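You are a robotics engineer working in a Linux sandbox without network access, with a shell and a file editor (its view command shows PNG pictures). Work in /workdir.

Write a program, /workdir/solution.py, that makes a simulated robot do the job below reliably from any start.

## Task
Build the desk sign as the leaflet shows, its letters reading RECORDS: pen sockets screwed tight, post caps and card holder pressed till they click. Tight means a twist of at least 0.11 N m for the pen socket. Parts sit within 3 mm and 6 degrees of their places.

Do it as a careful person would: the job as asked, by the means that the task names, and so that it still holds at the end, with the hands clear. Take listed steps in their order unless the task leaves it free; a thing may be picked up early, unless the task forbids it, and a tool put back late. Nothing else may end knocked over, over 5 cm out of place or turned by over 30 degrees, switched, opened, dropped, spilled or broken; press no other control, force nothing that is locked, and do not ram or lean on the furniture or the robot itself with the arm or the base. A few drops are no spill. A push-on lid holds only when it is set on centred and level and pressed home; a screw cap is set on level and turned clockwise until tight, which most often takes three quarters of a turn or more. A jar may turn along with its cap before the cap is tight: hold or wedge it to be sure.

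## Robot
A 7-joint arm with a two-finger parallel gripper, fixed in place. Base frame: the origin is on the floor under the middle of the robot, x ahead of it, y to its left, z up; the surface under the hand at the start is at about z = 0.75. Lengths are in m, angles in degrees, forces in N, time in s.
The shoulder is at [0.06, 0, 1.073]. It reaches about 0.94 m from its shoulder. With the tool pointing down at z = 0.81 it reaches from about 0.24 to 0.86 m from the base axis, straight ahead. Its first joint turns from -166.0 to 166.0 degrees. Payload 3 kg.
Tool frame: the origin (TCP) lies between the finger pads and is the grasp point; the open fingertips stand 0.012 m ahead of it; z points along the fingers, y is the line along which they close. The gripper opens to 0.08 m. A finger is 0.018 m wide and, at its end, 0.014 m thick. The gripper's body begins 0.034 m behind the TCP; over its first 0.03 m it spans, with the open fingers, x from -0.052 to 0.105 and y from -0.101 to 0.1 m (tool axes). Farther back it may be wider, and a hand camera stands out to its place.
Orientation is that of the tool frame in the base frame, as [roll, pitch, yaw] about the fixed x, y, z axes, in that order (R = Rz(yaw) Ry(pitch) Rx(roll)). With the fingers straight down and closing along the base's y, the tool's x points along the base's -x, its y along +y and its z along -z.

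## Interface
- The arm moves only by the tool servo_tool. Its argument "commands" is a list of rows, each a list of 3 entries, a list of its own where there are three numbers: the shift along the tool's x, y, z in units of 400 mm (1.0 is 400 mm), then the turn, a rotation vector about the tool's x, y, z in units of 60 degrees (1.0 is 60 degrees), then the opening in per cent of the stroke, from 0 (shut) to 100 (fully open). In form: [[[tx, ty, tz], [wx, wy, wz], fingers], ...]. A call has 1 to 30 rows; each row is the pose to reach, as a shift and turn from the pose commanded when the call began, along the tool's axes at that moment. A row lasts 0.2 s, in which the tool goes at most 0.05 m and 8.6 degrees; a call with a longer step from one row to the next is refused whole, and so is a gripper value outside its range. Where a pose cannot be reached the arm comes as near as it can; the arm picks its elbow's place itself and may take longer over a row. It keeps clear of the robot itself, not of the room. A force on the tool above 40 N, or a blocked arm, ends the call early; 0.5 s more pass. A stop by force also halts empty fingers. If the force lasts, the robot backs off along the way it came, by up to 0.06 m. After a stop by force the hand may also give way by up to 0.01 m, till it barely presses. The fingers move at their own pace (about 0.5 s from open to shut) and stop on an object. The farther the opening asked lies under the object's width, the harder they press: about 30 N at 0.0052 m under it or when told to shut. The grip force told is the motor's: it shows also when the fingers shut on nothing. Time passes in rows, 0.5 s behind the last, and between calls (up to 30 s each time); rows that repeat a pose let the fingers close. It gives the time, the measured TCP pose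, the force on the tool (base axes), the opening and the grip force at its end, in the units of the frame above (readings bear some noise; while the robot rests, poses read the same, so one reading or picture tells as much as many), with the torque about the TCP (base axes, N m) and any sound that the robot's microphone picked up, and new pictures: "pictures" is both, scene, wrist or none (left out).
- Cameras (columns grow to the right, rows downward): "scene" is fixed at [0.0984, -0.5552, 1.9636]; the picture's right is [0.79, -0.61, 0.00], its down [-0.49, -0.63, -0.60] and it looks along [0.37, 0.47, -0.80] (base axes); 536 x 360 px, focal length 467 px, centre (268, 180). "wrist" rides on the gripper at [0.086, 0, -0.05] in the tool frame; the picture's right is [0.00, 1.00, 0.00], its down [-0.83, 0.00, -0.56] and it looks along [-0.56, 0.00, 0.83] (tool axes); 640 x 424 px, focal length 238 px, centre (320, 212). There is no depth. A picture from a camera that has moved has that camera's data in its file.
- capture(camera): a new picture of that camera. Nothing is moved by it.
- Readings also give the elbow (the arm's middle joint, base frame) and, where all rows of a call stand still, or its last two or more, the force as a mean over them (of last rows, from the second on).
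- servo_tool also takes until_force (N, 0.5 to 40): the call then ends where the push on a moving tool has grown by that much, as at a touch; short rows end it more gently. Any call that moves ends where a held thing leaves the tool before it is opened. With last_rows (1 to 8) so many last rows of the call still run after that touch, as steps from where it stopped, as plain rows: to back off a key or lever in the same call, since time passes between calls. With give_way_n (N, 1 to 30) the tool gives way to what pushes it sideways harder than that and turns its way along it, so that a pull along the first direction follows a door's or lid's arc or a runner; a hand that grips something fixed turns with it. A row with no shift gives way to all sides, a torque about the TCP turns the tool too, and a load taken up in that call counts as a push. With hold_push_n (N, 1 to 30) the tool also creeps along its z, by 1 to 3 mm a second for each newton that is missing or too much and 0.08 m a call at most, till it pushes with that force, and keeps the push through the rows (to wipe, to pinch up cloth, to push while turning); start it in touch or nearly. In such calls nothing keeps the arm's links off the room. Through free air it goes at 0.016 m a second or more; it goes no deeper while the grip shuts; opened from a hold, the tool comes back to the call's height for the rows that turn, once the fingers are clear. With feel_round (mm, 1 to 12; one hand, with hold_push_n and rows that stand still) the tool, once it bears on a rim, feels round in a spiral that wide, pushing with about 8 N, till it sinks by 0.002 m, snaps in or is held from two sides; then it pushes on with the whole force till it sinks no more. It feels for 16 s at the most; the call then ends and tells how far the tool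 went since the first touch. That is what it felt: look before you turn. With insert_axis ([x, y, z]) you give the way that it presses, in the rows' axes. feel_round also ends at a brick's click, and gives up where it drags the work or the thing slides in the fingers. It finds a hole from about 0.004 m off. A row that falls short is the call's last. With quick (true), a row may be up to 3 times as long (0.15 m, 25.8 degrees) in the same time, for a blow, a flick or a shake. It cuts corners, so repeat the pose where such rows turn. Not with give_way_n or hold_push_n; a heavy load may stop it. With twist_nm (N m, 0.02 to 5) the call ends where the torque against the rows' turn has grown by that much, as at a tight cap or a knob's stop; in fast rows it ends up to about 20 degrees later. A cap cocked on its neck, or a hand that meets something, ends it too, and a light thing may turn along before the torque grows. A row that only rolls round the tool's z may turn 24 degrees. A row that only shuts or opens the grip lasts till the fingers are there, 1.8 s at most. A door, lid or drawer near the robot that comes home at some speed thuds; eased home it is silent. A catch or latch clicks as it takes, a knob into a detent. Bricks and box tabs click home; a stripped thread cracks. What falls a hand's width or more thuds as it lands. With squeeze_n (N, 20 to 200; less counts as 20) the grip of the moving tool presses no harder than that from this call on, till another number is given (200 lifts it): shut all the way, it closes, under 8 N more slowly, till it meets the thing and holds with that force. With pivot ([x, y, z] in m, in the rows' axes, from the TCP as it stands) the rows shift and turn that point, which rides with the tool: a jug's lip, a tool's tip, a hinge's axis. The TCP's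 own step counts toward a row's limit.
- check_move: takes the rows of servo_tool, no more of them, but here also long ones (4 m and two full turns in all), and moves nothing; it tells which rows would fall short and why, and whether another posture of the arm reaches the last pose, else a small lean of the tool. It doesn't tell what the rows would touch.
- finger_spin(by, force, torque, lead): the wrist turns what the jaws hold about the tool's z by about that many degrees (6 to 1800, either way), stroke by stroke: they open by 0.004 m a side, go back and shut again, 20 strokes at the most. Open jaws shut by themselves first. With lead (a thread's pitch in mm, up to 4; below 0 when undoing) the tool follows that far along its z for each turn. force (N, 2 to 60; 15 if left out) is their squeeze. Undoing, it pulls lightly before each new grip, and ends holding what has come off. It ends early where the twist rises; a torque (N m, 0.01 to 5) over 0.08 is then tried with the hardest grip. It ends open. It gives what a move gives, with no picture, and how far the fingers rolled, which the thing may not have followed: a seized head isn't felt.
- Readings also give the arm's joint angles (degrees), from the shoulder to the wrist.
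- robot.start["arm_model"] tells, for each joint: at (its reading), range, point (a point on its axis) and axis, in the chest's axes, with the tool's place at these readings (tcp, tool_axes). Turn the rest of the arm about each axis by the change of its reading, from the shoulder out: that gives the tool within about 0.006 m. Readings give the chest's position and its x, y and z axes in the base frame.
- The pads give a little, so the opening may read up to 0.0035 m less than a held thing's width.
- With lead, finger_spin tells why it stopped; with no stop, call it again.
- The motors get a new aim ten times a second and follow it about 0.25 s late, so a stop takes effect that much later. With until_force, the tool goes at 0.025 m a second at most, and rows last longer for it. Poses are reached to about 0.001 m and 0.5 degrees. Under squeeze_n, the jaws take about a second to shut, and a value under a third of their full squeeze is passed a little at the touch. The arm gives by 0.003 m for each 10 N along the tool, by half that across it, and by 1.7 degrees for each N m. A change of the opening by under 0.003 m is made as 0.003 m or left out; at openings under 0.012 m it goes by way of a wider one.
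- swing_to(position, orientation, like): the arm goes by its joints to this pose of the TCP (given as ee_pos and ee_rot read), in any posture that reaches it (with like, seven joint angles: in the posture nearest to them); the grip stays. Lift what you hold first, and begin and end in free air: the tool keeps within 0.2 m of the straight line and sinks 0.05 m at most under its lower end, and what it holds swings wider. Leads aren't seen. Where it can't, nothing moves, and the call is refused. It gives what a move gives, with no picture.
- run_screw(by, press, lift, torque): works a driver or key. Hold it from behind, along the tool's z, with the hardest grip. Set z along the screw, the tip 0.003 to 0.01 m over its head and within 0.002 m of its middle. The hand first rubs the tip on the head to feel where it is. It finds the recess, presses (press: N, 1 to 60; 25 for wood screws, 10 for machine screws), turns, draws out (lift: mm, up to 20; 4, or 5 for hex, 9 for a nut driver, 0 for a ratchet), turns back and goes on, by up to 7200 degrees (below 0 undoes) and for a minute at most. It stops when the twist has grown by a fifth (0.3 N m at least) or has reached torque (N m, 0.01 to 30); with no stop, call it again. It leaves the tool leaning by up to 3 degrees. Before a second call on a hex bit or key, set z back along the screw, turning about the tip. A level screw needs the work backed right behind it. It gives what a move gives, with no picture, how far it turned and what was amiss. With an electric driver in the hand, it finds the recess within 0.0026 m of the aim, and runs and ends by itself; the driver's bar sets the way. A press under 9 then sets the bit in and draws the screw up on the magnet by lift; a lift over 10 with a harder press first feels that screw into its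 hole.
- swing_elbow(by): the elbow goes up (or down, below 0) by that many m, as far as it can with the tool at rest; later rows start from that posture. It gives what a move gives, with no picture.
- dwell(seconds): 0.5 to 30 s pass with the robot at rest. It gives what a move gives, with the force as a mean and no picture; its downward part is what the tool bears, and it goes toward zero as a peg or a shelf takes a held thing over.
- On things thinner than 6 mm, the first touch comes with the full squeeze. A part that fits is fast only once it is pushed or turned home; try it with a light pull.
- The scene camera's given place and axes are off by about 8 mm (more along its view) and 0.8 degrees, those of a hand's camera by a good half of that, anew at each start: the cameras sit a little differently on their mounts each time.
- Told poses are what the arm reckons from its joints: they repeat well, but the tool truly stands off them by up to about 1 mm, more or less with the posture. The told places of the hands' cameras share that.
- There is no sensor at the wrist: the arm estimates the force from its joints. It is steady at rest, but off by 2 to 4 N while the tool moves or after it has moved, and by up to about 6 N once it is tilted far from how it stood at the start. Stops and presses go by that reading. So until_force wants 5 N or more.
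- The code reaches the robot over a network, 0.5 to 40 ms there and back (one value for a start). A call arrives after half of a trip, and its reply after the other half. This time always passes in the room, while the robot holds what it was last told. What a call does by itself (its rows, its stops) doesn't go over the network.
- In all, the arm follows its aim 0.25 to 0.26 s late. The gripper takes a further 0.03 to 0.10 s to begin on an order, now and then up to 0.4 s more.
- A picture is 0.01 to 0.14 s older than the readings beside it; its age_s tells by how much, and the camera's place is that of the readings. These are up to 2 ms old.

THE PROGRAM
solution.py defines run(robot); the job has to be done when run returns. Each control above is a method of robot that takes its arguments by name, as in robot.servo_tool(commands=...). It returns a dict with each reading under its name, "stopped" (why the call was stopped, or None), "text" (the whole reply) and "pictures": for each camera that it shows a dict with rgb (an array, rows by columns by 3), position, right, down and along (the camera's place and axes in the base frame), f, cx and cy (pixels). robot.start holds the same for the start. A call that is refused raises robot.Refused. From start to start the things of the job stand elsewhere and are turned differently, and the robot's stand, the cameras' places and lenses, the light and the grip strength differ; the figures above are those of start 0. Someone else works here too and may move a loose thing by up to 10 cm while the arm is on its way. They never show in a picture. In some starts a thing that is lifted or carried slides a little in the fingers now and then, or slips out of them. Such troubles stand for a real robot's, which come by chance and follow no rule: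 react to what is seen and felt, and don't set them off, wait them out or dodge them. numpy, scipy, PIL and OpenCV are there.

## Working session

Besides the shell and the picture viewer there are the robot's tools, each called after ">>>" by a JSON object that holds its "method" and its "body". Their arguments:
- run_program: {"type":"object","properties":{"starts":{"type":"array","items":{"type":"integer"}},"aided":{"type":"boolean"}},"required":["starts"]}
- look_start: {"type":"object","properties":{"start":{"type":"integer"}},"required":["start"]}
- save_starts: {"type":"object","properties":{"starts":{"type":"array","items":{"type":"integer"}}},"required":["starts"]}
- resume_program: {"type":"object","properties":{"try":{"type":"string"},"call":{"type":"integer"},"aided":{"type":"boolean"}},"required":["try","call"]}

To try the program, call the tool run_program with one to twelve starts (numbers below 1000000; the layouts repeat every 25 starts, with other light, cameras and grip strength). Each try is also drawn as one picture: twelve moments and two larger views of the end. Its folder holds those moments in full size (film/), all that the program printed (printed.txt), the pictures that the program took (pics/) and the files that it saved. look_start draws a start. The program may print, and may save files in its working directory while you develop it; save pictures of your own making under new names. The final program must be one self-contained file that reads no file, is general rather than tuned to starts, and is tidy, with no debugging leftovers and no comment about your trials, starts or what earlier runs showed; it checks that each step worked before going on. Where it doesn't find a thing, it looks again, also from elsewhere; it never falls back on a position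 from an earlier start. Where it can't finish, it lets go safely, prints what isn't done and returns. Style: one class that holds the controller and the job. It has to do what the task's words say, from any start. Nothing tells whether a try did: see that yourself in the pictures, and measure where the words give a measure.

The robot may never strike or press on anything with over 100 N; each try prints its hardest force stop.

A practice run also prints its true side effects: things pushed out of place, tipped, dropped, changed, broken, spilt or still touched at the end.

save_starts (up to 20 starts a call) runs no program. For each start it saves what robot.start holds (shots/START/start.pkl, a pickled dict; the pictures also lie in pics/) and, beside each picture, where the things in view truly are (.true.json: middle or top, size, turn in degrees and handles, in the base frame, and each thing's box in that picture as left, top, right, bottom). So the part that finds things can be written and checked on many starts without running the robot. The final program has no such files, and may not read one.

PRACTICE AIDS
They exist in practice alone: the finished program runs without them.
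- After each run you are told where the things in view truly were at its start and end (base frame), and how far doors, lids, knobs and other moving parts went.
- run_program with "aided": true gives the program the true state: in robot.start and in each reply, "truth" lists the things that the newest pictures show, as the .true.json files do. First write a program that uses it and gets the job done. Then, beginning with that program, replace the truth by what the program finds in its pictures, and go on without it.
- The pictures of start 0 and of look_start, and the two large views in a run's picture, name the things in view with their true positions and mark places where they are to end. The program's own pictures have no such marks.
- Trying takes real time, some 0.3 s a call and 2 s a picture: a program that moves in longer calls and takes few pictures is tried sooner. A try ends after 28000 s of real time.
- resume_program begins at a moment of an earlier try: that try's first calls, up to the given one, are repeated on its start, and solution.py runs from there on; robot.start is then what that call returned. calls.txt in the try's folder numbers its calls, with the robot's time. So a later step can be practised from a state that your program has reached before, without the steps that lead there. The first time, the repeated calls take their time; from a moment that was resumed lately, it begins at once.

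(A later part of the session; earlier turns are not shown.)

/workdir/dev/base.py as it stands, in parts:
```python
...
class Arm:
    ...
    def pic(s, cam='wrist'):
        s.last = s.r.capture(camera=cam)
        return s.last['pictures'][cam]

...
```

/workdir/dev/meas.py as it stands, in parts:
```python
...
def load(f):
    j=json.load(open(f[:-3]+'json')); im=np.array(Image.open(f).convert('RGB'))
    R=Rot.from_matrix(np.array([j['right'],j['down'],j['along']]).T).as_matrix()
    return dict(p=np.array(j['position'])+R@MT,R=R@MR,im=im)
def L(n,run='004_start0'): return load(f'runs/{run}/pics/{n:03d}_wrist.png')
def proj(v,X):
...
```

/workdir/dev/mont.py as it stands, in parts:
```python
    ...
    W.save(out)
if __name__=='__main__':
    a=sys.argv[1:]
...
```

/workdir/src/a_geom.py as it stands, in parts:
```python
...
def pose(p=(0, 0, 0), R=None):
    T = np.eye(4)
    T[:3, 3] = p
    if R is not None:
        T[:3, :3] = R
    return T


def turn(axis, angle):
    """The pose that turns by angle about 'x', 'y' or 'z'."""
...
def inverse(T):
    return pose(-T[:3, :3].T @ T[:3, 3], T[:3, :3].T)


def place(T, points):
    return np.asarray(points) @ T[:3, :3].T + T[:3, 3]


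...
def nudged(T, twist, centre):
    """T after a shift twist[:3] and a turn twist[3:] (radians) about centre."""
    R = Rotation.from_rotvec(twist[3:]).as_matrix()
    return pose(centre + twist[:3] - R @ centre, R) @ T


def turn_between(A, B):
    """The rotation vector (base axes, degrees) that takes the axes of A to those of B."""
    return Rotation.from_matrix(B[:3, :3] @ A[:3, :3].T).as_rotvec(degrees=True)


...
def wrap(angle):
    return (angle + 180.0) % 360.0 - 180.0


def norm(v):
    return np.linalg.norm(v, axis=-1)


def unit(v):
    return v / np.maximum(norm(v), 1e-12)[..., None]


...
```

```bash
cd /workdir; cat > dev/coarse.py <<'EOF'
import sys,pickle,json,time; exec(open('src/a_geom.py').read())
from PIL import Image
def plan_view(pic,centre,half,cell,z):
    g=np.arange(-half,half+cell/2,cell)
    X=np.stack(np.meshgrid(centre[0]+g,centre[1]+g,[z],indexing='ij'),-1)[:,:,0]
    c=(X-pic['position'])@np.array([pic['right'],pic['down'],pic['along']]).T
    uv=(c[...,:2]/np.maximum(c[...,2:],1e-3)*pic['f']+[pic['cx']-.5,pic['cy']-.5]).astype(np.float32)
    im=cv2.GaussianBlur(pic['rgb'].astype(np.float32),(0,0),1.0)
    out=cv2.remap(im,uv[...,0],uv[...,1],cv2.INTER_LINEAR)
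    return X,out
ims=[]
for s in range(25):
    d=pickle.load(open(f'shots/{s}/start.pkl','rb'))
    tr=[t for t in json.load(open(f'shots/{s}/pics/000_scene.true.json'))['things']+json.load(open(f'shots/{s}/pics/000_wrist.true.json'))['things'] if t['name']=='sign plinth'][0]
    t0=time.time()
    X,im=plan_view(d['pictures']['scene'],[0.3,0],1.1,0.01,0.765)
    warm=np.clip((im[...,0]-im[...,2])/np.percentile((im[...,0]-im[...,2])[im.sum(-1)>0],97),0,1)
    warm=np.clip((warm-0.2)/0.3,0,1).astype(np.float32)
    best=[]
    g=np.arange(-50,51)*10.
    for yaw in range(-180,180,4):
        c,s_=np.cos(np.radians(yaw)),np.sin(np.radians(yaw))
        u=g[:,None]*c+g[None]*s_; v=-g[:,None]*s_+g[None]*c
        K=np.zeros(u.shape,np.float32)
        for (u0,u1,v0,v1,w) in ((-440,-210,-95,130,1),(205,445,-95,130,1),(-155,155,-80,75,-1),(-450,450,-200,-120,-1),(-520,-460,-100,130,-.3)):
            m=(u>u0)&(u<u1)&(v>v0)&(v<v1); K[m]=w/m.sum()
        S=cv2.filter2D(warm,-1,K,borderType=cv2.BORDER_CONSTANT)
        S[(X[...,0]*-np.sin(np.radians(yaw))+X[...,1]*np.cos(np.radians(yaw)))<0.2]=-9
        i=np.unravel_index(S.argmax(),S.shape); best.append((S[i],yaw,X[i][:2]))
    best.sort(key=lambda b:-b[0]); b=best[0]
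    second=[c for c in best if abs(wrap(c[1]-b[1]))>20 or norm(c[2]-b[2])>0.1][0]
    print(s,round(b[0],2),b[1]-tr['yaw'],np.round((b[2]-tr['centre'][:2])*1000),round(second[0],2),round(time.time()-t0,2))
EOF
python3 dev/coarse.py
```

```text
0 1.74 2.0 [-15. -10.] 1.32 0.21
1 1.7 2.0 [-5.  0.] 1.24 0.2
2 1.59 -2.0 [-24. -13.] 1.14 0.21
3 1.68 2.0 [-25. -50.] 1.39 0.2
4 1.34 2.0 [-15. -20.] 0.93 0.2
5 1.78 2.0 [-15.  20.] 1.21 0.2
6 1.75 2.0 [-25. -10.] 1.32 0.21
7 1.65 2.0 [  5. -10.] 1.15 0.21
8 1.75 2.0 [-13.  -7.] 1.23 0.21
9 1.76 2.0 [  5. -20.] 1.24 0.2
10 1.65 2.0 [-15.   0.] 1.05 0.2
11 1.79 2.0 [-15.  20.] 1.35 0.21
12 1.63 2.0 [-5. 30.] 1.06 0.2
13 1.74 2.0 [-15.  10.] 1.21 0.2
14 1.75 2.0 [ -5. -30.] 1.31 0.2
15 1.75 -2.0 [-31.   5.] 1.18 0.2
16 1.73 2.0 [-25.  32.] 1.4 0.2
17 1.76 2.0 [-5.  0.] 1.35 0.2
18 1.47 2.0 [-5. 20.] 1.22 0.2
19 1.82 2.0 [-15.   0.] 1.11 0.2
20 1.78 1.0 [-9. 15.] 1.15 0.2
21 1.39 2.0 [ 15. -20.] 1.14 0.2
22 1.7 1.0 [-31.   6.] 1.25 0.2
23 1.71 -1.0 [0. 7.] 1.14 0.19
24 1.5 3.0 [ -6. -18.] 1.09 0.2
```

```bash
cd /workdir; cat > src/b_shapes.py <<'EOF'

# ---------------------------------------------------------------- shapes
# A shape is a set of edge points (for pictures) and of boxes (for hiding and for clearance).
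# An edge row holds: point, direction, the two faces' normals, the least and the most of those
# faces that look at the camera while the edge shows, and the side on which it is brighter.

SHARP, OUTLINE, HOLLOW = (1, 2), (1, 1), (2, 2)


def edge_rows(a, b, first, second, rule, bright=(0, 0, 0), step=2.0):
    a, b = np.array(a, float), np.array(b, float)
    length = norm(b - a)
    count = max(1, int((length - 1.0) / step))
    share = 0.5 + (np.arange(count) - (count - 1) / 2) * step / length
    rest = np.r_[(b - a) / length, first, second, rule, bright]
    return np.c_[(a + share[:, None] * (b - a)) * MM, np.tile(rest, (count, 1))]


def sides(outline):
    """For an anticlockwise outline: each side's ends, its normal and that of the side before."""
    outline = np.array(outline, float)
    run = unit(np.roll(outline, -1, 0) - outline)
    out = np.c_[run[:, 1], -run[:, 0], np.zeros(len(run))]
    return zip(outline, np.roll(outline, -1, 0), out, np.roll(out, 1, 0))


def rectangle(w, d, x=0.0, y=0.0):
    return [(x + i * w / 2, y + j * d / 2) for i, j in ((-1, -1), (1, -1), (1, 1), (-1, 1))]


def circle(d, x=0.0, y=0.0):
    a = np.arange(32) * np.pi / 16
    return np.c_[x + d / 2 * np.cos(a), y + d / 2 * np.sin(a)]


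def prism(outline, low, high, step=2.0):
    upright = OUTLINE if len(outline) > 16 else SHARP
    return np.vstack([rows for a, b, out, before in sides(outline) for rows in (
        edge_rows([*a, high], [*b, high], out, UP, SHARP, step=step),
        edge_rows([*a, low], [*b, low], out, -UP, SHARP, step=step),
        edge_rows([*a, low], [*a, high], out, before, upright, step=step))])


def mouth(outline, z, facing=UP):
    """The rim of a hole."""
    return np.vstack([edge_rows([*a, z], [*b, z], facing, facing, HOLLOW)
                      for a, b, _, _ in sides(outline)])


def recess(outline, floor, rim):
    """The border of a recess's pale floor, as it shows from above."""
    return np.vstack([rows for a, b, out, _ in sides(outline) for rows in (
        edge_rows([*a, floor], [*b, floor], -out, UP, HOLLOW, -out, 2.5),
        edge_rows([*a, rim], [*b, rim], -out, UP, OUTLINE, -out, 2.5))])


def moved_edges(T, rows):
    rows = rows.copy()
    rows[:, :3] = place(T, rows[:, :3])
    for k in (3, 6, 9, 14):
        rows[:, k:k + 3] = rows[:, k:k + 3] @ T[:3, :3].T
    return rows


def box(x, y, z, frame=np.eye(4)):
    """A box between the given bounds (mm): its pose, with the half sizes in the last row."""
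    bounds = np.array([x, y, z], float) * MM
    B = frame @ pose(bounds.mean(1))
    B[3, :3] = np.ptp(bounds, axis=1) / 2
    return B[None]


def block(w, d, low, high, frame=np.eye(4)):
    return box((-w / 2, w / 2), (-d / 2, d / 2), (low, high), frame)


def drum(d, low, high, frame=np.eye(4)):
    return np.vstack([block(0.94 * d, 0.46 * d, low, high, frame @ turn('z', a))
                      for a in (0, 45, 90, 135)])


def moved_boxes(T, boxes):
    """The boxes as they stand for a pose T, or for each of a stack of poses."""
    out = T[..., None, :, :3] @ boxes[:, :3]
    out[..., :3, 3] += T[..., None, :3, 3]
    out[..., 3, :] = boxes[:, 3]
    return out


def corners(boxes):
    signs = np.array(list(itertools.product((-1, 1), repeat=3)))
    offsets = np.einsum('bij,bkj->bki', boxes[:, :3, :3], signs * boxes[:, None, 3, :3])
    return (boxes[:, None, :3, 3] + offsets).reshape(-1, 3)


def hidden(eye, points, boxes, grow=0.0):
    """Which points some box hides from the eye."""
    if not len(boxes) or not len(points):
        return np.zeros(len(points), bool)
    middle = points.mean(0)
    sight = middle - eye
    rel = boxes[:, :3, 3] - eye
    off = rel - np.clip(rel @ sight / (sight @ sight), 0, 1)[:, None] * sight
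    boxes = boxes[norm(off) < norm(boxes[:, 3, :3]) + norm(points - middle).max() + abs(grow)]
    R, half = boxes[:, :3, :3], boxes[:, None, 3, :3] + grow
    start = np.einsum('bi,bij->bj', eye - boxes[:, :3, 3], R)[:, None]
    run = (points - eye) @ R + 1e-12
    a, b = (-half - start) / run, (half - start) / run
    enter, leave = np.minimum(a, b).max(-1), np.maximum(a, b).min(-1)
    return ((enter < leave) & (enter < 1) & (leave > 0)).any(0)


def box_gaps(A, B):
    """How far apart two equally long lists of boxes are at least, pair by pair."""
    a, b = A[:, :3, :3].swapaxes(1, 2), B[:, :3, :3].swapaxes(1, 2)
    across = np.cross(a[:, :, None], b[:, None]).reshape(-1, 9, 3)
    across = np.where(norm(across)[..., None] > 1e-3, unit(across), a[:, :1])
    axes = np.concatenate([a, b, across], 1)
    apart = np.abs(axes @ (B[:, :3, 3] - A[:, :3, 3])[..., None])
    for S in (A, B):
        apart = apart - np.abs(axes @ S[:, :3, :3]) @ S[:, 3, :3, None]
    return apart[..., 0].max(1)


def point_gaps(points, boxes):
    """The distance from each point to each box."""
    local = np.tensordot(points, boxes[:, :3, :3], (-1, 1))
    local = local - np.einsum('bi,bij->bj', boxes[:, :3, 3], boxes[:, :3, :3])
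    return norm(np.maximum(np.abs(local) - boxes[:, 3, :3], 0))


def clearance(movers, boxes, enough):
    """For each set of moving boxes, its least gap to the fixed boxes, up to enough."""
    gaps = np.full(len(movers), float(enough))
    rough = point_gaps(movers[..., :3, 3], boxes) - norm(movers[..., 3, :3])[..., None]
    which, own, other = np.nonzero(rough < enough)
    for k in range(0, len(which), 20000):
        some = slice(k, k + 20000)
        np.minimum.at(gaps, which[some], box_gaps(movers[which[some], own[some]], boxes[other[some]]))
    return gaps

EOF
cat > src/d_vision.py <<'EOF'

# ---------------------------------------------------------------- pictures

FREE = np.eye(6)                        # a fit may shift and turn every way
LEVEL = FREE[:, [0, 1, 5]]              # ... or only slide and turn on a level top


def make_view(picture, tool=None, gap=0.0):
    """A picture with its camera's told pose and its colour slopes."""
    axes = np.array([picture['right'], picture['down'], picture['along']]).T
    told = pose(picture['position'], Rotation.from_matrix(axes).as_matrix())
    image = cv2.GaussianBlur(picture['rgb'].astype(np.float32), (0, 0), 0.7)
    slope = [cv2.Sobel(image, -1, 1 - k, k, scale=1 / 8) for k in (0, 1)]
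    fingers = np.zeros((0, 4, 4)) if tool is None else moved_boxes(tool, finger_boxes(gap))
    return Record(image=image, slope=slope, told=told, T=told, f=picture['f'], tool=tool,
                  centre=np.array([picture['cx'], picture['cy']]) - 0.5, fingers=fingers, maps={})


def project(view, points):
    """Pixels of the points; those behind the camera land far outside the picture."""
    c = (points - view.T[:3, 3]) @ view.T[:3, :3]
    return np.where(c[..., 2:] > 0.01, c[..., :2] / np.maximum(c[..., 2:], 0.01) * view.f + view.centre, -999)


def in_frame(view, pixels, border=3):
    h, w = view.image.shape[:2]
    return ((pixels > border) & (pixels < np.array([w, h]) - 1 - border)).all(-1)


def sample(image, pixels):
    """The image at a two-dimensional array of pixels."""
    return cv2.remap(image, pixels.astype(np.float32), None, cv2.INTER_LINEAR)


def in_sight(view, points, blockers):
    eye = view.T[:3, 3]
    return (in_frame(view, project(view, points)) & ~hidden(eye, points, view.fingers, 0.5 * MM)
            & ~hidden(eye, points, blockers, -0.5 * MM))


def edges_in_view(shape, T, view, blockers, most=None):
    """The shape's edge points that show: places, pixels, picture normals and bright sides."""
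    rows = shape.edges
    sight = place(inverse(T), view.T[:3, 3]) - rows[:, :3]
    facing = ((rows[:, 6:9] * sight).sum(1) > 0).astype(int) + ((rows[:, 9:12] * sight).sum(1) > 0)
    rows = rows[(facing >= rows[:, 12]) & (facing <= rows[:, 13])]
    if most and len(rows) > most:
        rows = rows[np.linspace(0, len(rows) - 1, most).astype(int)]
    X = place(T, rows[:, :3])
    keep = in_sight(view, X, blockers)
    if shape.hides_itself:
        keep &= ~hidden(view.T[:3, 3], X, moved_boxes(T, shape.boxes), -0.7 * MM)
    rows, X = rows[keep], X[keep]
    pixels = project(view, X)
    along = unit(project(view, X + MM * rows[:, 3:6] @ T[:3, :3].T) - pixels)
    normal = along[:, ::-1] * [-1, 1]
    bright = project(view, X + MM * rows[:, 14:17] @ T[:3, :3].T) - pixels
    return X, pixels, normal, np.sign((bright * normal).sum(1))


def seek_edges(view, pixels, normal, bright, reach):
    """For each point, how far along its normal the picture has an edge, and how clear it is."""
    steps = np.arange(-reach - 1, reach + 2)
    line = pixels[:, None] + steps[:, None] * normal[:, None]
    gx, gy = (sample(s, line) for s in view.slope)
    nx, ny = normal[:, 0, None, None], normal[:, 1, None, None]
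    across, along = gx * nx + gy * ny, gy * nx - gx * ny
    strength = norm(across) * (across.sum(-1) * bright[:, None] >= 0)
    left, mid, right = strength[:, :-2], strength[:, 1:-1], strength[:, 2:]
    square = np.maximum(mid ** 2 - 3 * norm(along)[:, 1:-1] ** 2, 0)
    clear = square / (square + 4.0 ** 2) * (mid >= left) * (mid > right)
    best = (clear * mid ** 0.25 * np.exp(-0.5 * (steps[1:-1] / reach) ** 2)).argmax(1)
    left, mid, right, clear = (a[np.arange(len(best)), best] for a in (left, mid, right, clear))
    offset = best - reach + np.clip(0.5 * (right - left) / np.maximum(2 * mid - left - right, 1e-6), -1, 1)
    return offset, clear


def edge_equations(shape, T, view, blockers, reach):
    """Misfits (pixels) of the shape's edges, how each grows as its point moves, and weights."""
    X, pixels, normal, bright = edges_in_view(shape, T, view, blockers, 400)
    if not len(X):
        return X, X, np.zeros(0), np.zeros(0)
    offset, clear = seek_edges(view, pixels, normal, bright, reach)
    c = place(inverse(view.T), X)
    rate = view.f / c[:, 2:] * np.c_[normal, -(normal * c[:, :2]).sum(1) / c[:, 2]]
    return X, rate @ view.T[:3, :3].T, offset, clear / (1 + (offset / (0.35 * reach)) ** 2)


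def fit(shape, T, views, blockers, freedom=FREE, leeway=(5, 10), reaches=(4, 3, 3, 2, 2, 2)):
    """Moves the pose T till the shape's edges lie on those of the pictures.

    Leeway (mm, degrees) is how far off T may be. Gives the pose, the share of the edge points
    that found their edge, and their number.
    """
    hold = np.diag(np.repeat([leeway[0] * MM, np.radians(leeway[1])], 3) ** -2.0)
    gone, match, count = np.zeros(6), 0.0, 0
    for reach in reaches:
        centre = place(T, shape.centre)
        found = [edge_equations(shape, T, view, blockers, reach) for view in views]
        X, rate, offset, weight = (np.concatenate(part) for part in zip(*found))
        count = len(X)
        if count < 8:
            return T, 0.0, count
        match = float(np.mean(np.minimum(1.5 * weight, 1)))
        J = np.c_[rate, np.cross(X - centre, rate)]
        H = freedom.T @ (J.T * weight @ J + hold) @ freedom
        twist = freedom @ np.linalg.solve(H, freedom.T @ (J.T @ (weight * offset) - hold @ gone))
        T, gone = nudged(T, twist, centre), gone + twist
    return T, match, count


def fit_mount(shape, T, views, mount, reaches):
    """Fits a level shape's pose and the camera's true place on the hand together."""
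    freedom = np.eye(12)[:, [0, 1, 2, 5, 6, 7, 8, 9, 10, 11]]
    for reach in reaches:
        H, g = np.diag(np.tile(np.repeat([10 * MM, np.radians(1.0)], 3) ** -2.0, 2)), np.zeros(12)
        for view in views:
            view.T = view.told @ mount
            X, rate, offset, weight = edge_equations(shape, T, view, np.zeros((0, 4, 4)), reach)
            own = rate @ view.T[:3, :3]
            J = np.c_[rate, np.cross(X - T[:3, 3], rate), -own, -np.cross(place(inverse(view.T), X), own)]
            H, g = H + J.T * weight @ J, g + J.T @ (weight * offset)
        twist = freedom @ np.linalg.solve(freedom.T @ H @ freedom, freedom.T @ g)
        T, mount = nudged(T, twist[:6], T[:3, 3]), mount @ nudged(np.eye(4), twist[6:], np.zeros(3))
    for view in views:
        view.T = view.told @ mount
    return T, mount


def edge_field(view, blur):
    """At each pixel, how clear an edge is and its doubled angle, as a vector."""
    if ('edges', blur) not in view.maps:
        gx, gy = view.slope
        xx, yy, xy = (cv2.GaussianBlur((a * b).sum(-1), (0, 0), 0.8) for a, b in ((gx, gx), (gy, gy), (gx, gy)))
        field = np.dstack([xx - yy, 2 * xy]) / (xx + yy + 6.0 ** 2)[..., None]
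        view.maps['edges', blur] = cv2.GaussianBlur(field, (0, 0), blur)
    return view.maps['edges', blur]


def pixel_shifts(view, points, shifts):
    """The pixels of the points for each of some small shifts."""
    pixels = project(view, points)
    rate = np.array([project(view, points + MM * axis) - pixels for axis in np.eye(3)]) / MM
    return pixels + np.tensordot(shifts, rate, 1)


def edge_votes(shape, T, views, blockers, shifts, blur=0.6, most=90):
    """How well the shape's edges run along those of the pictures, for each shift of T."""
    total, count = np.zeros(len(shifts)), 20
    for view in views:
        X, _, normal, _ = edges_in_view(shape, T, view, blockers, most)
        if len(X):
            doubled = np.c_[normal[:, 0] ** 2 - normal[:, 1] ** 2, 2 * normal[:, 0] * normal[:, 1]]
            field = sample(edge_field(view, blur), pixel_shifts(view, X, shifts))
            total, count = total + field.reshape(len(shifts), -1) @ doubled.ravel(), count + len(X)
    return total / count


def grid(half, step):
    """Level shifts up to half (mm) either way."""
    line = np.arange(-int(half / step), int(half / step) + 1) * step * MM
    return np.array([(x, y, 0.0) for x in line for y in line])

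EOF
cat > dev/dims.py <<'EOF'
import sys,pickle,json,glob,time
for f in ('a_geom','b_shapes','d_vision'): exec(open(f'src/{f}.py').read())
from PIL import Image
from scipy.optimize import least_squares
def finger_boxes(gap):
    g=gap*500
    return np.vstack([box((-10,10),(s*g,s*(g+15)),(-11,12.5)) for s in (-1,1)]+[box((-12,12),(s*(g+3),s*(g+28)),(-40,-9)) for s in (-1,1)])
CAM=pose([0.086,0,-0.05],Rotation.from_matrix(np.array([[0,1,0],[-.8269,0,-.5624],[-.5624,0,.8269]]).T).as_matrix())
MOUNT=pose(np.array([7.38,-3.755,1.86])/1000,Rotation.from_rotvec([0.18,-0.106,0.103],degrees=True).as_matrix())
def L(n,run='004_start0'):
    f=f'runs/{run}/pics/{n:03d}_wrist.png'; j=json.load(open(f[:-3]+'json')); j['rgb']=np.array(Image.open(f).convert('RGB'))
    v=make_view(j); v=make_view(j,v.told@inverse(CAM),0.08); v.T=v.told@MOUNT; return v
NONE=np.zeros((0,4,4))
def S(edges,boxes=NONE,c=(0,0,0)): return Record(edges=np.vstack(edges),boxes=boxes,hides_itself=len(boxes)>1,centre=np.array(c)*MM)
def fitdims(make,d0,T,views,freedom=FREE,reaches=(4,3,3,2,2,2,2,2),blockers=NONE):
    d=np.array(d0,float)
    for reach in reaches:
        sh=make(d); cen=place(T,sh.centre)
        from scipy.spatial import cKDTree
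        D=[]
        for k in range(len(d)):
            e=d.copy(); e[k]+=1e-4; s2=make(e)
            if len(s2.edges)!=len(sh.edges): e[k]-=2e-4; s2=make(e); D.append(-(s2.edges[:,:3]-sh.edges[:,:3])/1e-4)
            else: D.append((s2.edges[:,:3]-sh.edges[:,:3])/1e-4)
        D=np.array(D)@T[:3,:3].T
        tree=cKDTree(place(T,sh.edges[:,:3]))
        X,rate,off,w=(np.concatenate(p) for p in zip(*[edge_equations(sh,T,v,blockers,reach) for v in views]))
        idx=tree.query(X)[1]
        J=np.c_[np.c_[rate,np.cross(X-cen,rate)]@freedom,np.einsum('kni,ni->nk',D[:,idx],rate)]
        x=np.linalg.solve(J.T*w@J+np.diag([1e3]*freedom.shape[1]+[1]*len(d)),J.T@(w*off))
        T=nudged(T,freedom@x[:freedom.shape[1]],cen); d+=x[freedom.shape[1]:]
    print('dims',np.round(d,2),'pos',np.round(T[:3,3]*1000,2),np.round(Rotation.from_matrix(T[:3,:3]).as_euler('xyz',degrees=True),2),'match',round(np.minimum(1.5*w,1).mean(),2),'rms',np.round(np.sqrt((w*off**2).sum()/w.sum()),2))
    return d,T
def draw(sh,T,v,size=300,blockers=NONE):
    X,px,n,b=edges_in_view(sh,T,v,blockers)
    if not len(X): return np.zeros((size,size,3),np.uint8)
    c=(px.max(0)+px.min(0))/2; h=np.ptp(px,axis=0).max()*.65+4; s=size/2/h
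    M=np.array([[s,0,size/2-s*c[0]],[0,s,size/2-s*c[1]]])
    im=cv2.warpAffine(v.image,M,(size,size),flags=cv2.INTER_CUBIC).clip(0,255).astype(np.uint8)
    for p in px: cv2.circle(im,tuple(np.round(M@[*p,1]).astype(int).tolist()),1,(255,0,255),-1)
    return im
if __name__=='__main__':
    V=[L(n) for n in (6,10,15,19,24,29,33,38,43,48,52,57,61,66,71)]
    def plinth(d):
        rim=d[0]
        return S([recess(rectangle(d[1],d[2],d[3]*k,d[4]),d[5],rim) for k in range(-3,4)]+[recess(circle(d[6],d[7],d[8]),d[9],rim),recess(rectangle(d[10],d[11],d[12],d[13]),d[14],rim),recess(rectangle(d[15],d[16],d[17],d[18]),d[19],rim)]+[recess(rectangle(d[20],d[20],s*d[21],d[22]),d[23],rim) for s in (-1,1)])
    T=at(635,60,750,-90)
    d=[23,27.5,17.5,40,-60,13,38,-125,-5,17,52,32,-50,-5,16,33,26,20,-5,16,19,89,60,6]
    d,T=fitdims(plinth,d,T,V,FREE[:,:0],(6,5,4,3,2,2))
    T,m=fit_mount(plinth(d),T,V,MOUNT,(2,2,2)); print(np.round(m[:3,3]*1000,2),np.round(Rotation.from_matrix(m[:3,:3]).as_rotvec(degrees=True),3),T[:3,3])
    d,T=fitdims(plinth,d,T,V,FREE[:,:0],(2,2,2))
    for v in V:
        T2,mt,n=fit(plinth(d),T,[v],NONE); print(np.round((T2-T)[:3,3]*1000,2),np.round(turn_between(T,T2),2),round(mt,2),n)
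    Image.fromarray(draw(plinth(d),T,V[7],1300)[350:950]).save('v/a.png')
EOF
python3 dev/dims.py
```

```text
dims [  23.95   26.16   17.23   39.78  -61.15   15.72   37.52 -124.98   -7.25
   17.53   51.94   31.54  -50.8    -7.18   17.14   32.33   25.3    20.9
   -7.25   17.45   20.75   88.76   56.76    8.57] pos [635.  60. 750.] [  0.   0. -90.] match 0.52 rms 0.59
[ 7.48 -4.31  2.74] [ 0.254 -0.011  0.017] [0.63486273 0.06008639 0.74900242]
dims [  23.68   25.96   17.18   39.84  -61.24   15.97   37.53 -125.18   -7.06
   17.33   52.06   31.44  -50.97   -7.01   16.99   32.27   25.25   20.76
   -7.12   17.34   20.58   88.81   56.82    8.55] pos [634.86  60.09 749.  ] [  0.     0.   -89.95] match 0.6 rms 0.47
[ 0.17 -0.37 -0.12] [ 0.38 -0.28 -0.06] 0.56 309
[-0.14  0.72  0.18] [ 1.12 -0.22  0.58] 0.58 117
[ 0.36 -0.35 -0.29] [ 0.35 -0.25  0.01] 0.59 377
[-0.18 -1.26  0.42] [0.3  0.04 0.07] 0.48 307
[ 0.01 -0.55  0.13] [-0.1   0.15  0.18] 0.61 169
[-0.47 -0.55  0.29] [-0.14 -0.03 -0.08] 0.66 375
[ 0.01 -0.07 -0.11] [0.25 0.37 0.03] 0.62 171
[ 0.06 -0.29  0.16] [-0.07  0.14 -0.03] 0.79 348
[-0.02 -0.29  0.31] [ 0.01 -0.28 -0.11] 0.65 364
[-0.22 -0.29  0.41] [0.12 0.24 0.08] 0.66 344
[-0.17  0.19 -0.13] [0.09 0.38 0.02] 0.73 335
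[-0.04 -0.11 -0.09] [ 0.06  0.14 -0.02] 0.75 168
[-0.07  0.44 -0.02] [-0.02  0.28 -0.03] 0.73 373
[ 0.16 -0.01  0.2 ] [ 0.22 -0.25 -0.06] 0.84 245
[ 0.03 -0.13  0.  ] [0.17 0.22 0.09] 0.66 327
```

View /workdir/v/a.png

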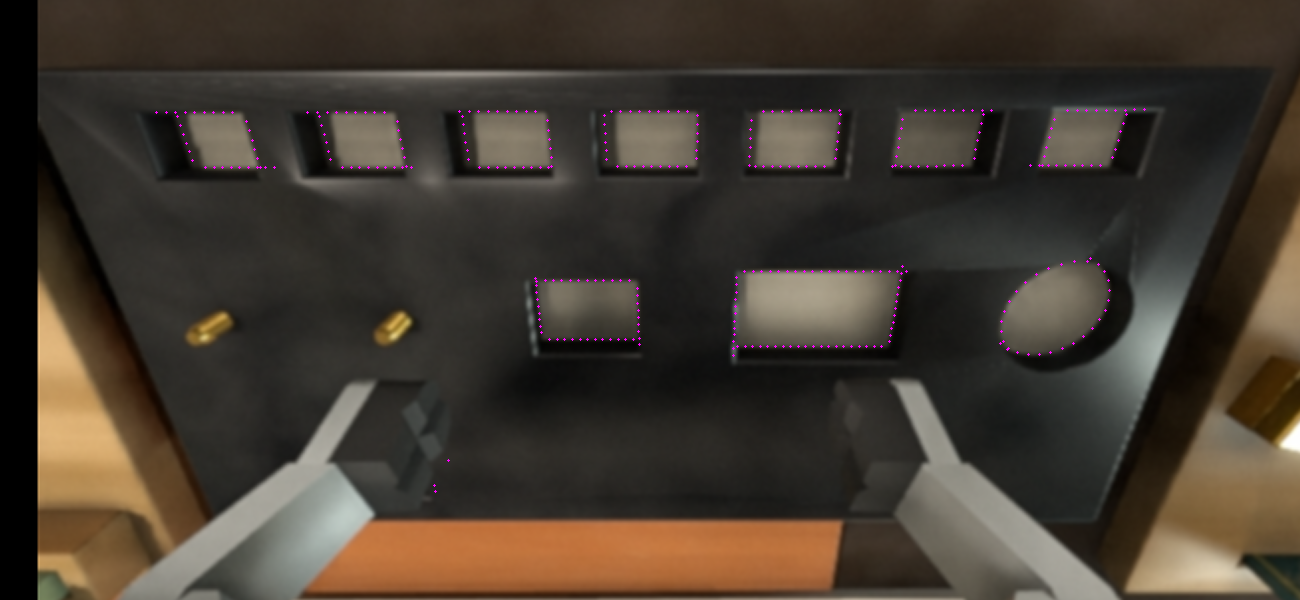

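```bash
cd /workdir; cat > dev/d2.py <<'EOF'
import sys; sys.path.insert(0,'dev')
from dims import *
V=[L(n) for n in (6,10,15,19,24,29,33,38,43,48,52,57,61,66,71)]
def rec2(fo,fl,ro,rim):
    return np.vstack([edge_rows([*a,fl],[*b,fl],-out,UP,HOLLOW,-out,2.5) for a,b,out,_ in sides(fo)]+[edge_rows([*a,rim],[*b,rim],-out,UP,OUTLINE,-out,2.5) for a,b,out,_ in sides(ro)])
names='top rimz | slot w d fw fd pitch y floor | pot d fd x y fl | hold w d fw fd x y fl | ink w d fw fd x y fl | post w fw x y fl | studs x1 x2 y d top'
def plinth(d):
    top,rim=d[:2]; a=d[2:9]; b=d[9:14]; c=d[14:21]; e=d[21:28]; f=d[28:33]; g=d[33:38]
    outer=np.vstack([edge_rows([*p,top],[*q,top],out,UP,OUTLINE,step=4) for p,q,out,_ in sides(rectangle(320,160))])
    return S([rec2(rectangle(a[2],a[3],a[4]*k,a[5]),a[6],rectangle(a[0],a[1],a[4]*k,a[5]),rim) for k in range(-3,4)]+[rec2(circle(b[1],b[2],b[3]),b[4],circle(b[0],b[2],b[3]),top)]+[rec2(rectangle(*c[2:6]),c[6],rectangle(*c[:2],*c[4:6]),rim) for c in (c,e)]+[rec2(rectangle(f[1],f[1],s*f[2],f[3]),f[4],rectangle(f[0],f[0],s*f[2],f[3]),rim) for s in (-1,1)]+[outer]+[prism(circle(g[3],x,g[2])[::1],top,g[4],0.6)[::2] for x in g[:2]])
T=at(635,60,749,-90)
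d=[24,23, 27.5,17.5,26,16,40,-61.5,14, 38,37,-125,-7,17, 52,32,52,32,-51,-7,17, 33,26,32,25,21,-7,17, 19.5,19,89,58,8, 75,128,-7,5.5,33]
m=MOUNT
for it in range(3):
    d,T=fitdims(plinth,d,T,V,FREE[:,:0],(5,4,3,2,2) if it==0 else (2,2))
    T,m=fit_mount(plinth(d),T,V,m,(2,2,2)); print(np.round(m[:3,3]*1000,2),np.round(Rotation.from_matrix(m[:3,:3]).as_rotvec(degrees=True),3),T[:3,3])
print(names)
Image.fromarray(np.vstack([draw(plinth(d),T,V[k],1400)[400:1000] for k in (7,6)])).save('v/a.png')
EOF
python3 dev/d2.py | tail -8
```

```text
[ 7.66 -4.52  2.73] [ 0.248 -0.041 -0.002] [0.6346625  0.06023459 0.74785433]
dims [  23.71   24.73   28.86   16.97   25.62   17.36   40.    -61.19   16.61
   37.04   37.47 -125.23   -6.99   18.22   52.02   31.47   52.05   31.49
  -50.97   -6.97   17.92   32.13   25.78   32.39   24.88   20.81   -6.8
   18.26   20.55   18.93   88.77   56.94   10.5    76.38  130.71   -7.07
    4.79   34.87] pos [634.66  60.23 747.85] [  0.     0.   -89.99] match 0.62 rms 0.48
[ 7.66 -4.68  2.87] [ 0.239 -0.038 -0.004] [0.63458142 0.060177   0.74772352]
top rimz | slot w d fw fd pitch y floor | pot d fd x y fl | hold w d fw fd x y fl | ink w d fw fd x y fl | post w fw x y fl | studs x1 x2 y d top
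```

View /workdir/v/a.png

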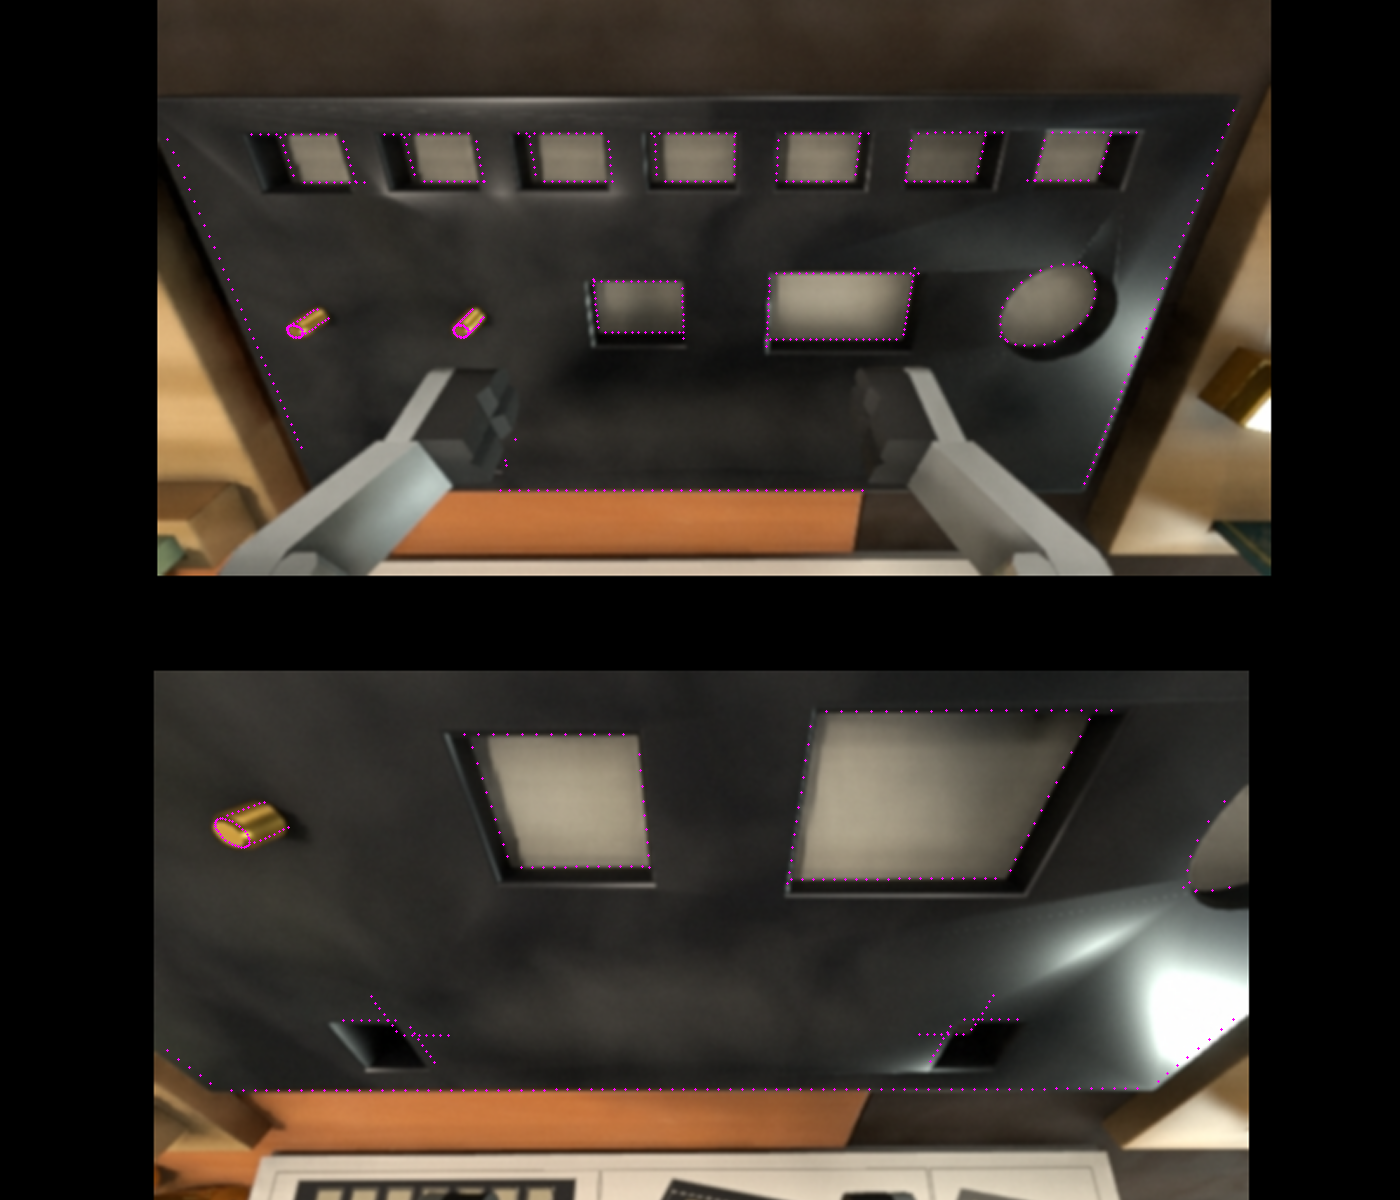

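```bash
cd /workdir; cat > dev/handview.py <<'EOF'
import sys; sys.path.insert(0,'dev')
from dims import *
out=[]
for s in (1,8,16,19,9,2,6,11):
    d=pickle.load(open(f'shots/{s}/start.pkl','rb')); v=make_view(d['pictures']['scene'])
    T=pose(d['ee_pos'],Rotation.from_euler('xyz',d['ee_rot'],degrees=True).as_matrix())
    # ortho in the tool's x-z plane
    a,b=np.meshgrid(np.arange(-160,160,.8),np.arange(-260,60,.8))
    X=place(T,np.stack([a,0*a,b],-1)*MM)
    im=sample(d['pictures']['scene']['rgb'],project(v,X))
    for x in range(-150,151,50):
        for z in range(-250,51,50): cv2.circle(im,(int((x+160)/.8),int((z+260)/.8)),2,(255,0,0),-1)
    out.append(im)
Image.fromarray(np.vstack([np.hstack(out[:4]),np.hstack(out[4:])])).save('v/a.png')
EOF
python3 dev/handview.py
```

```text
(no output)
```

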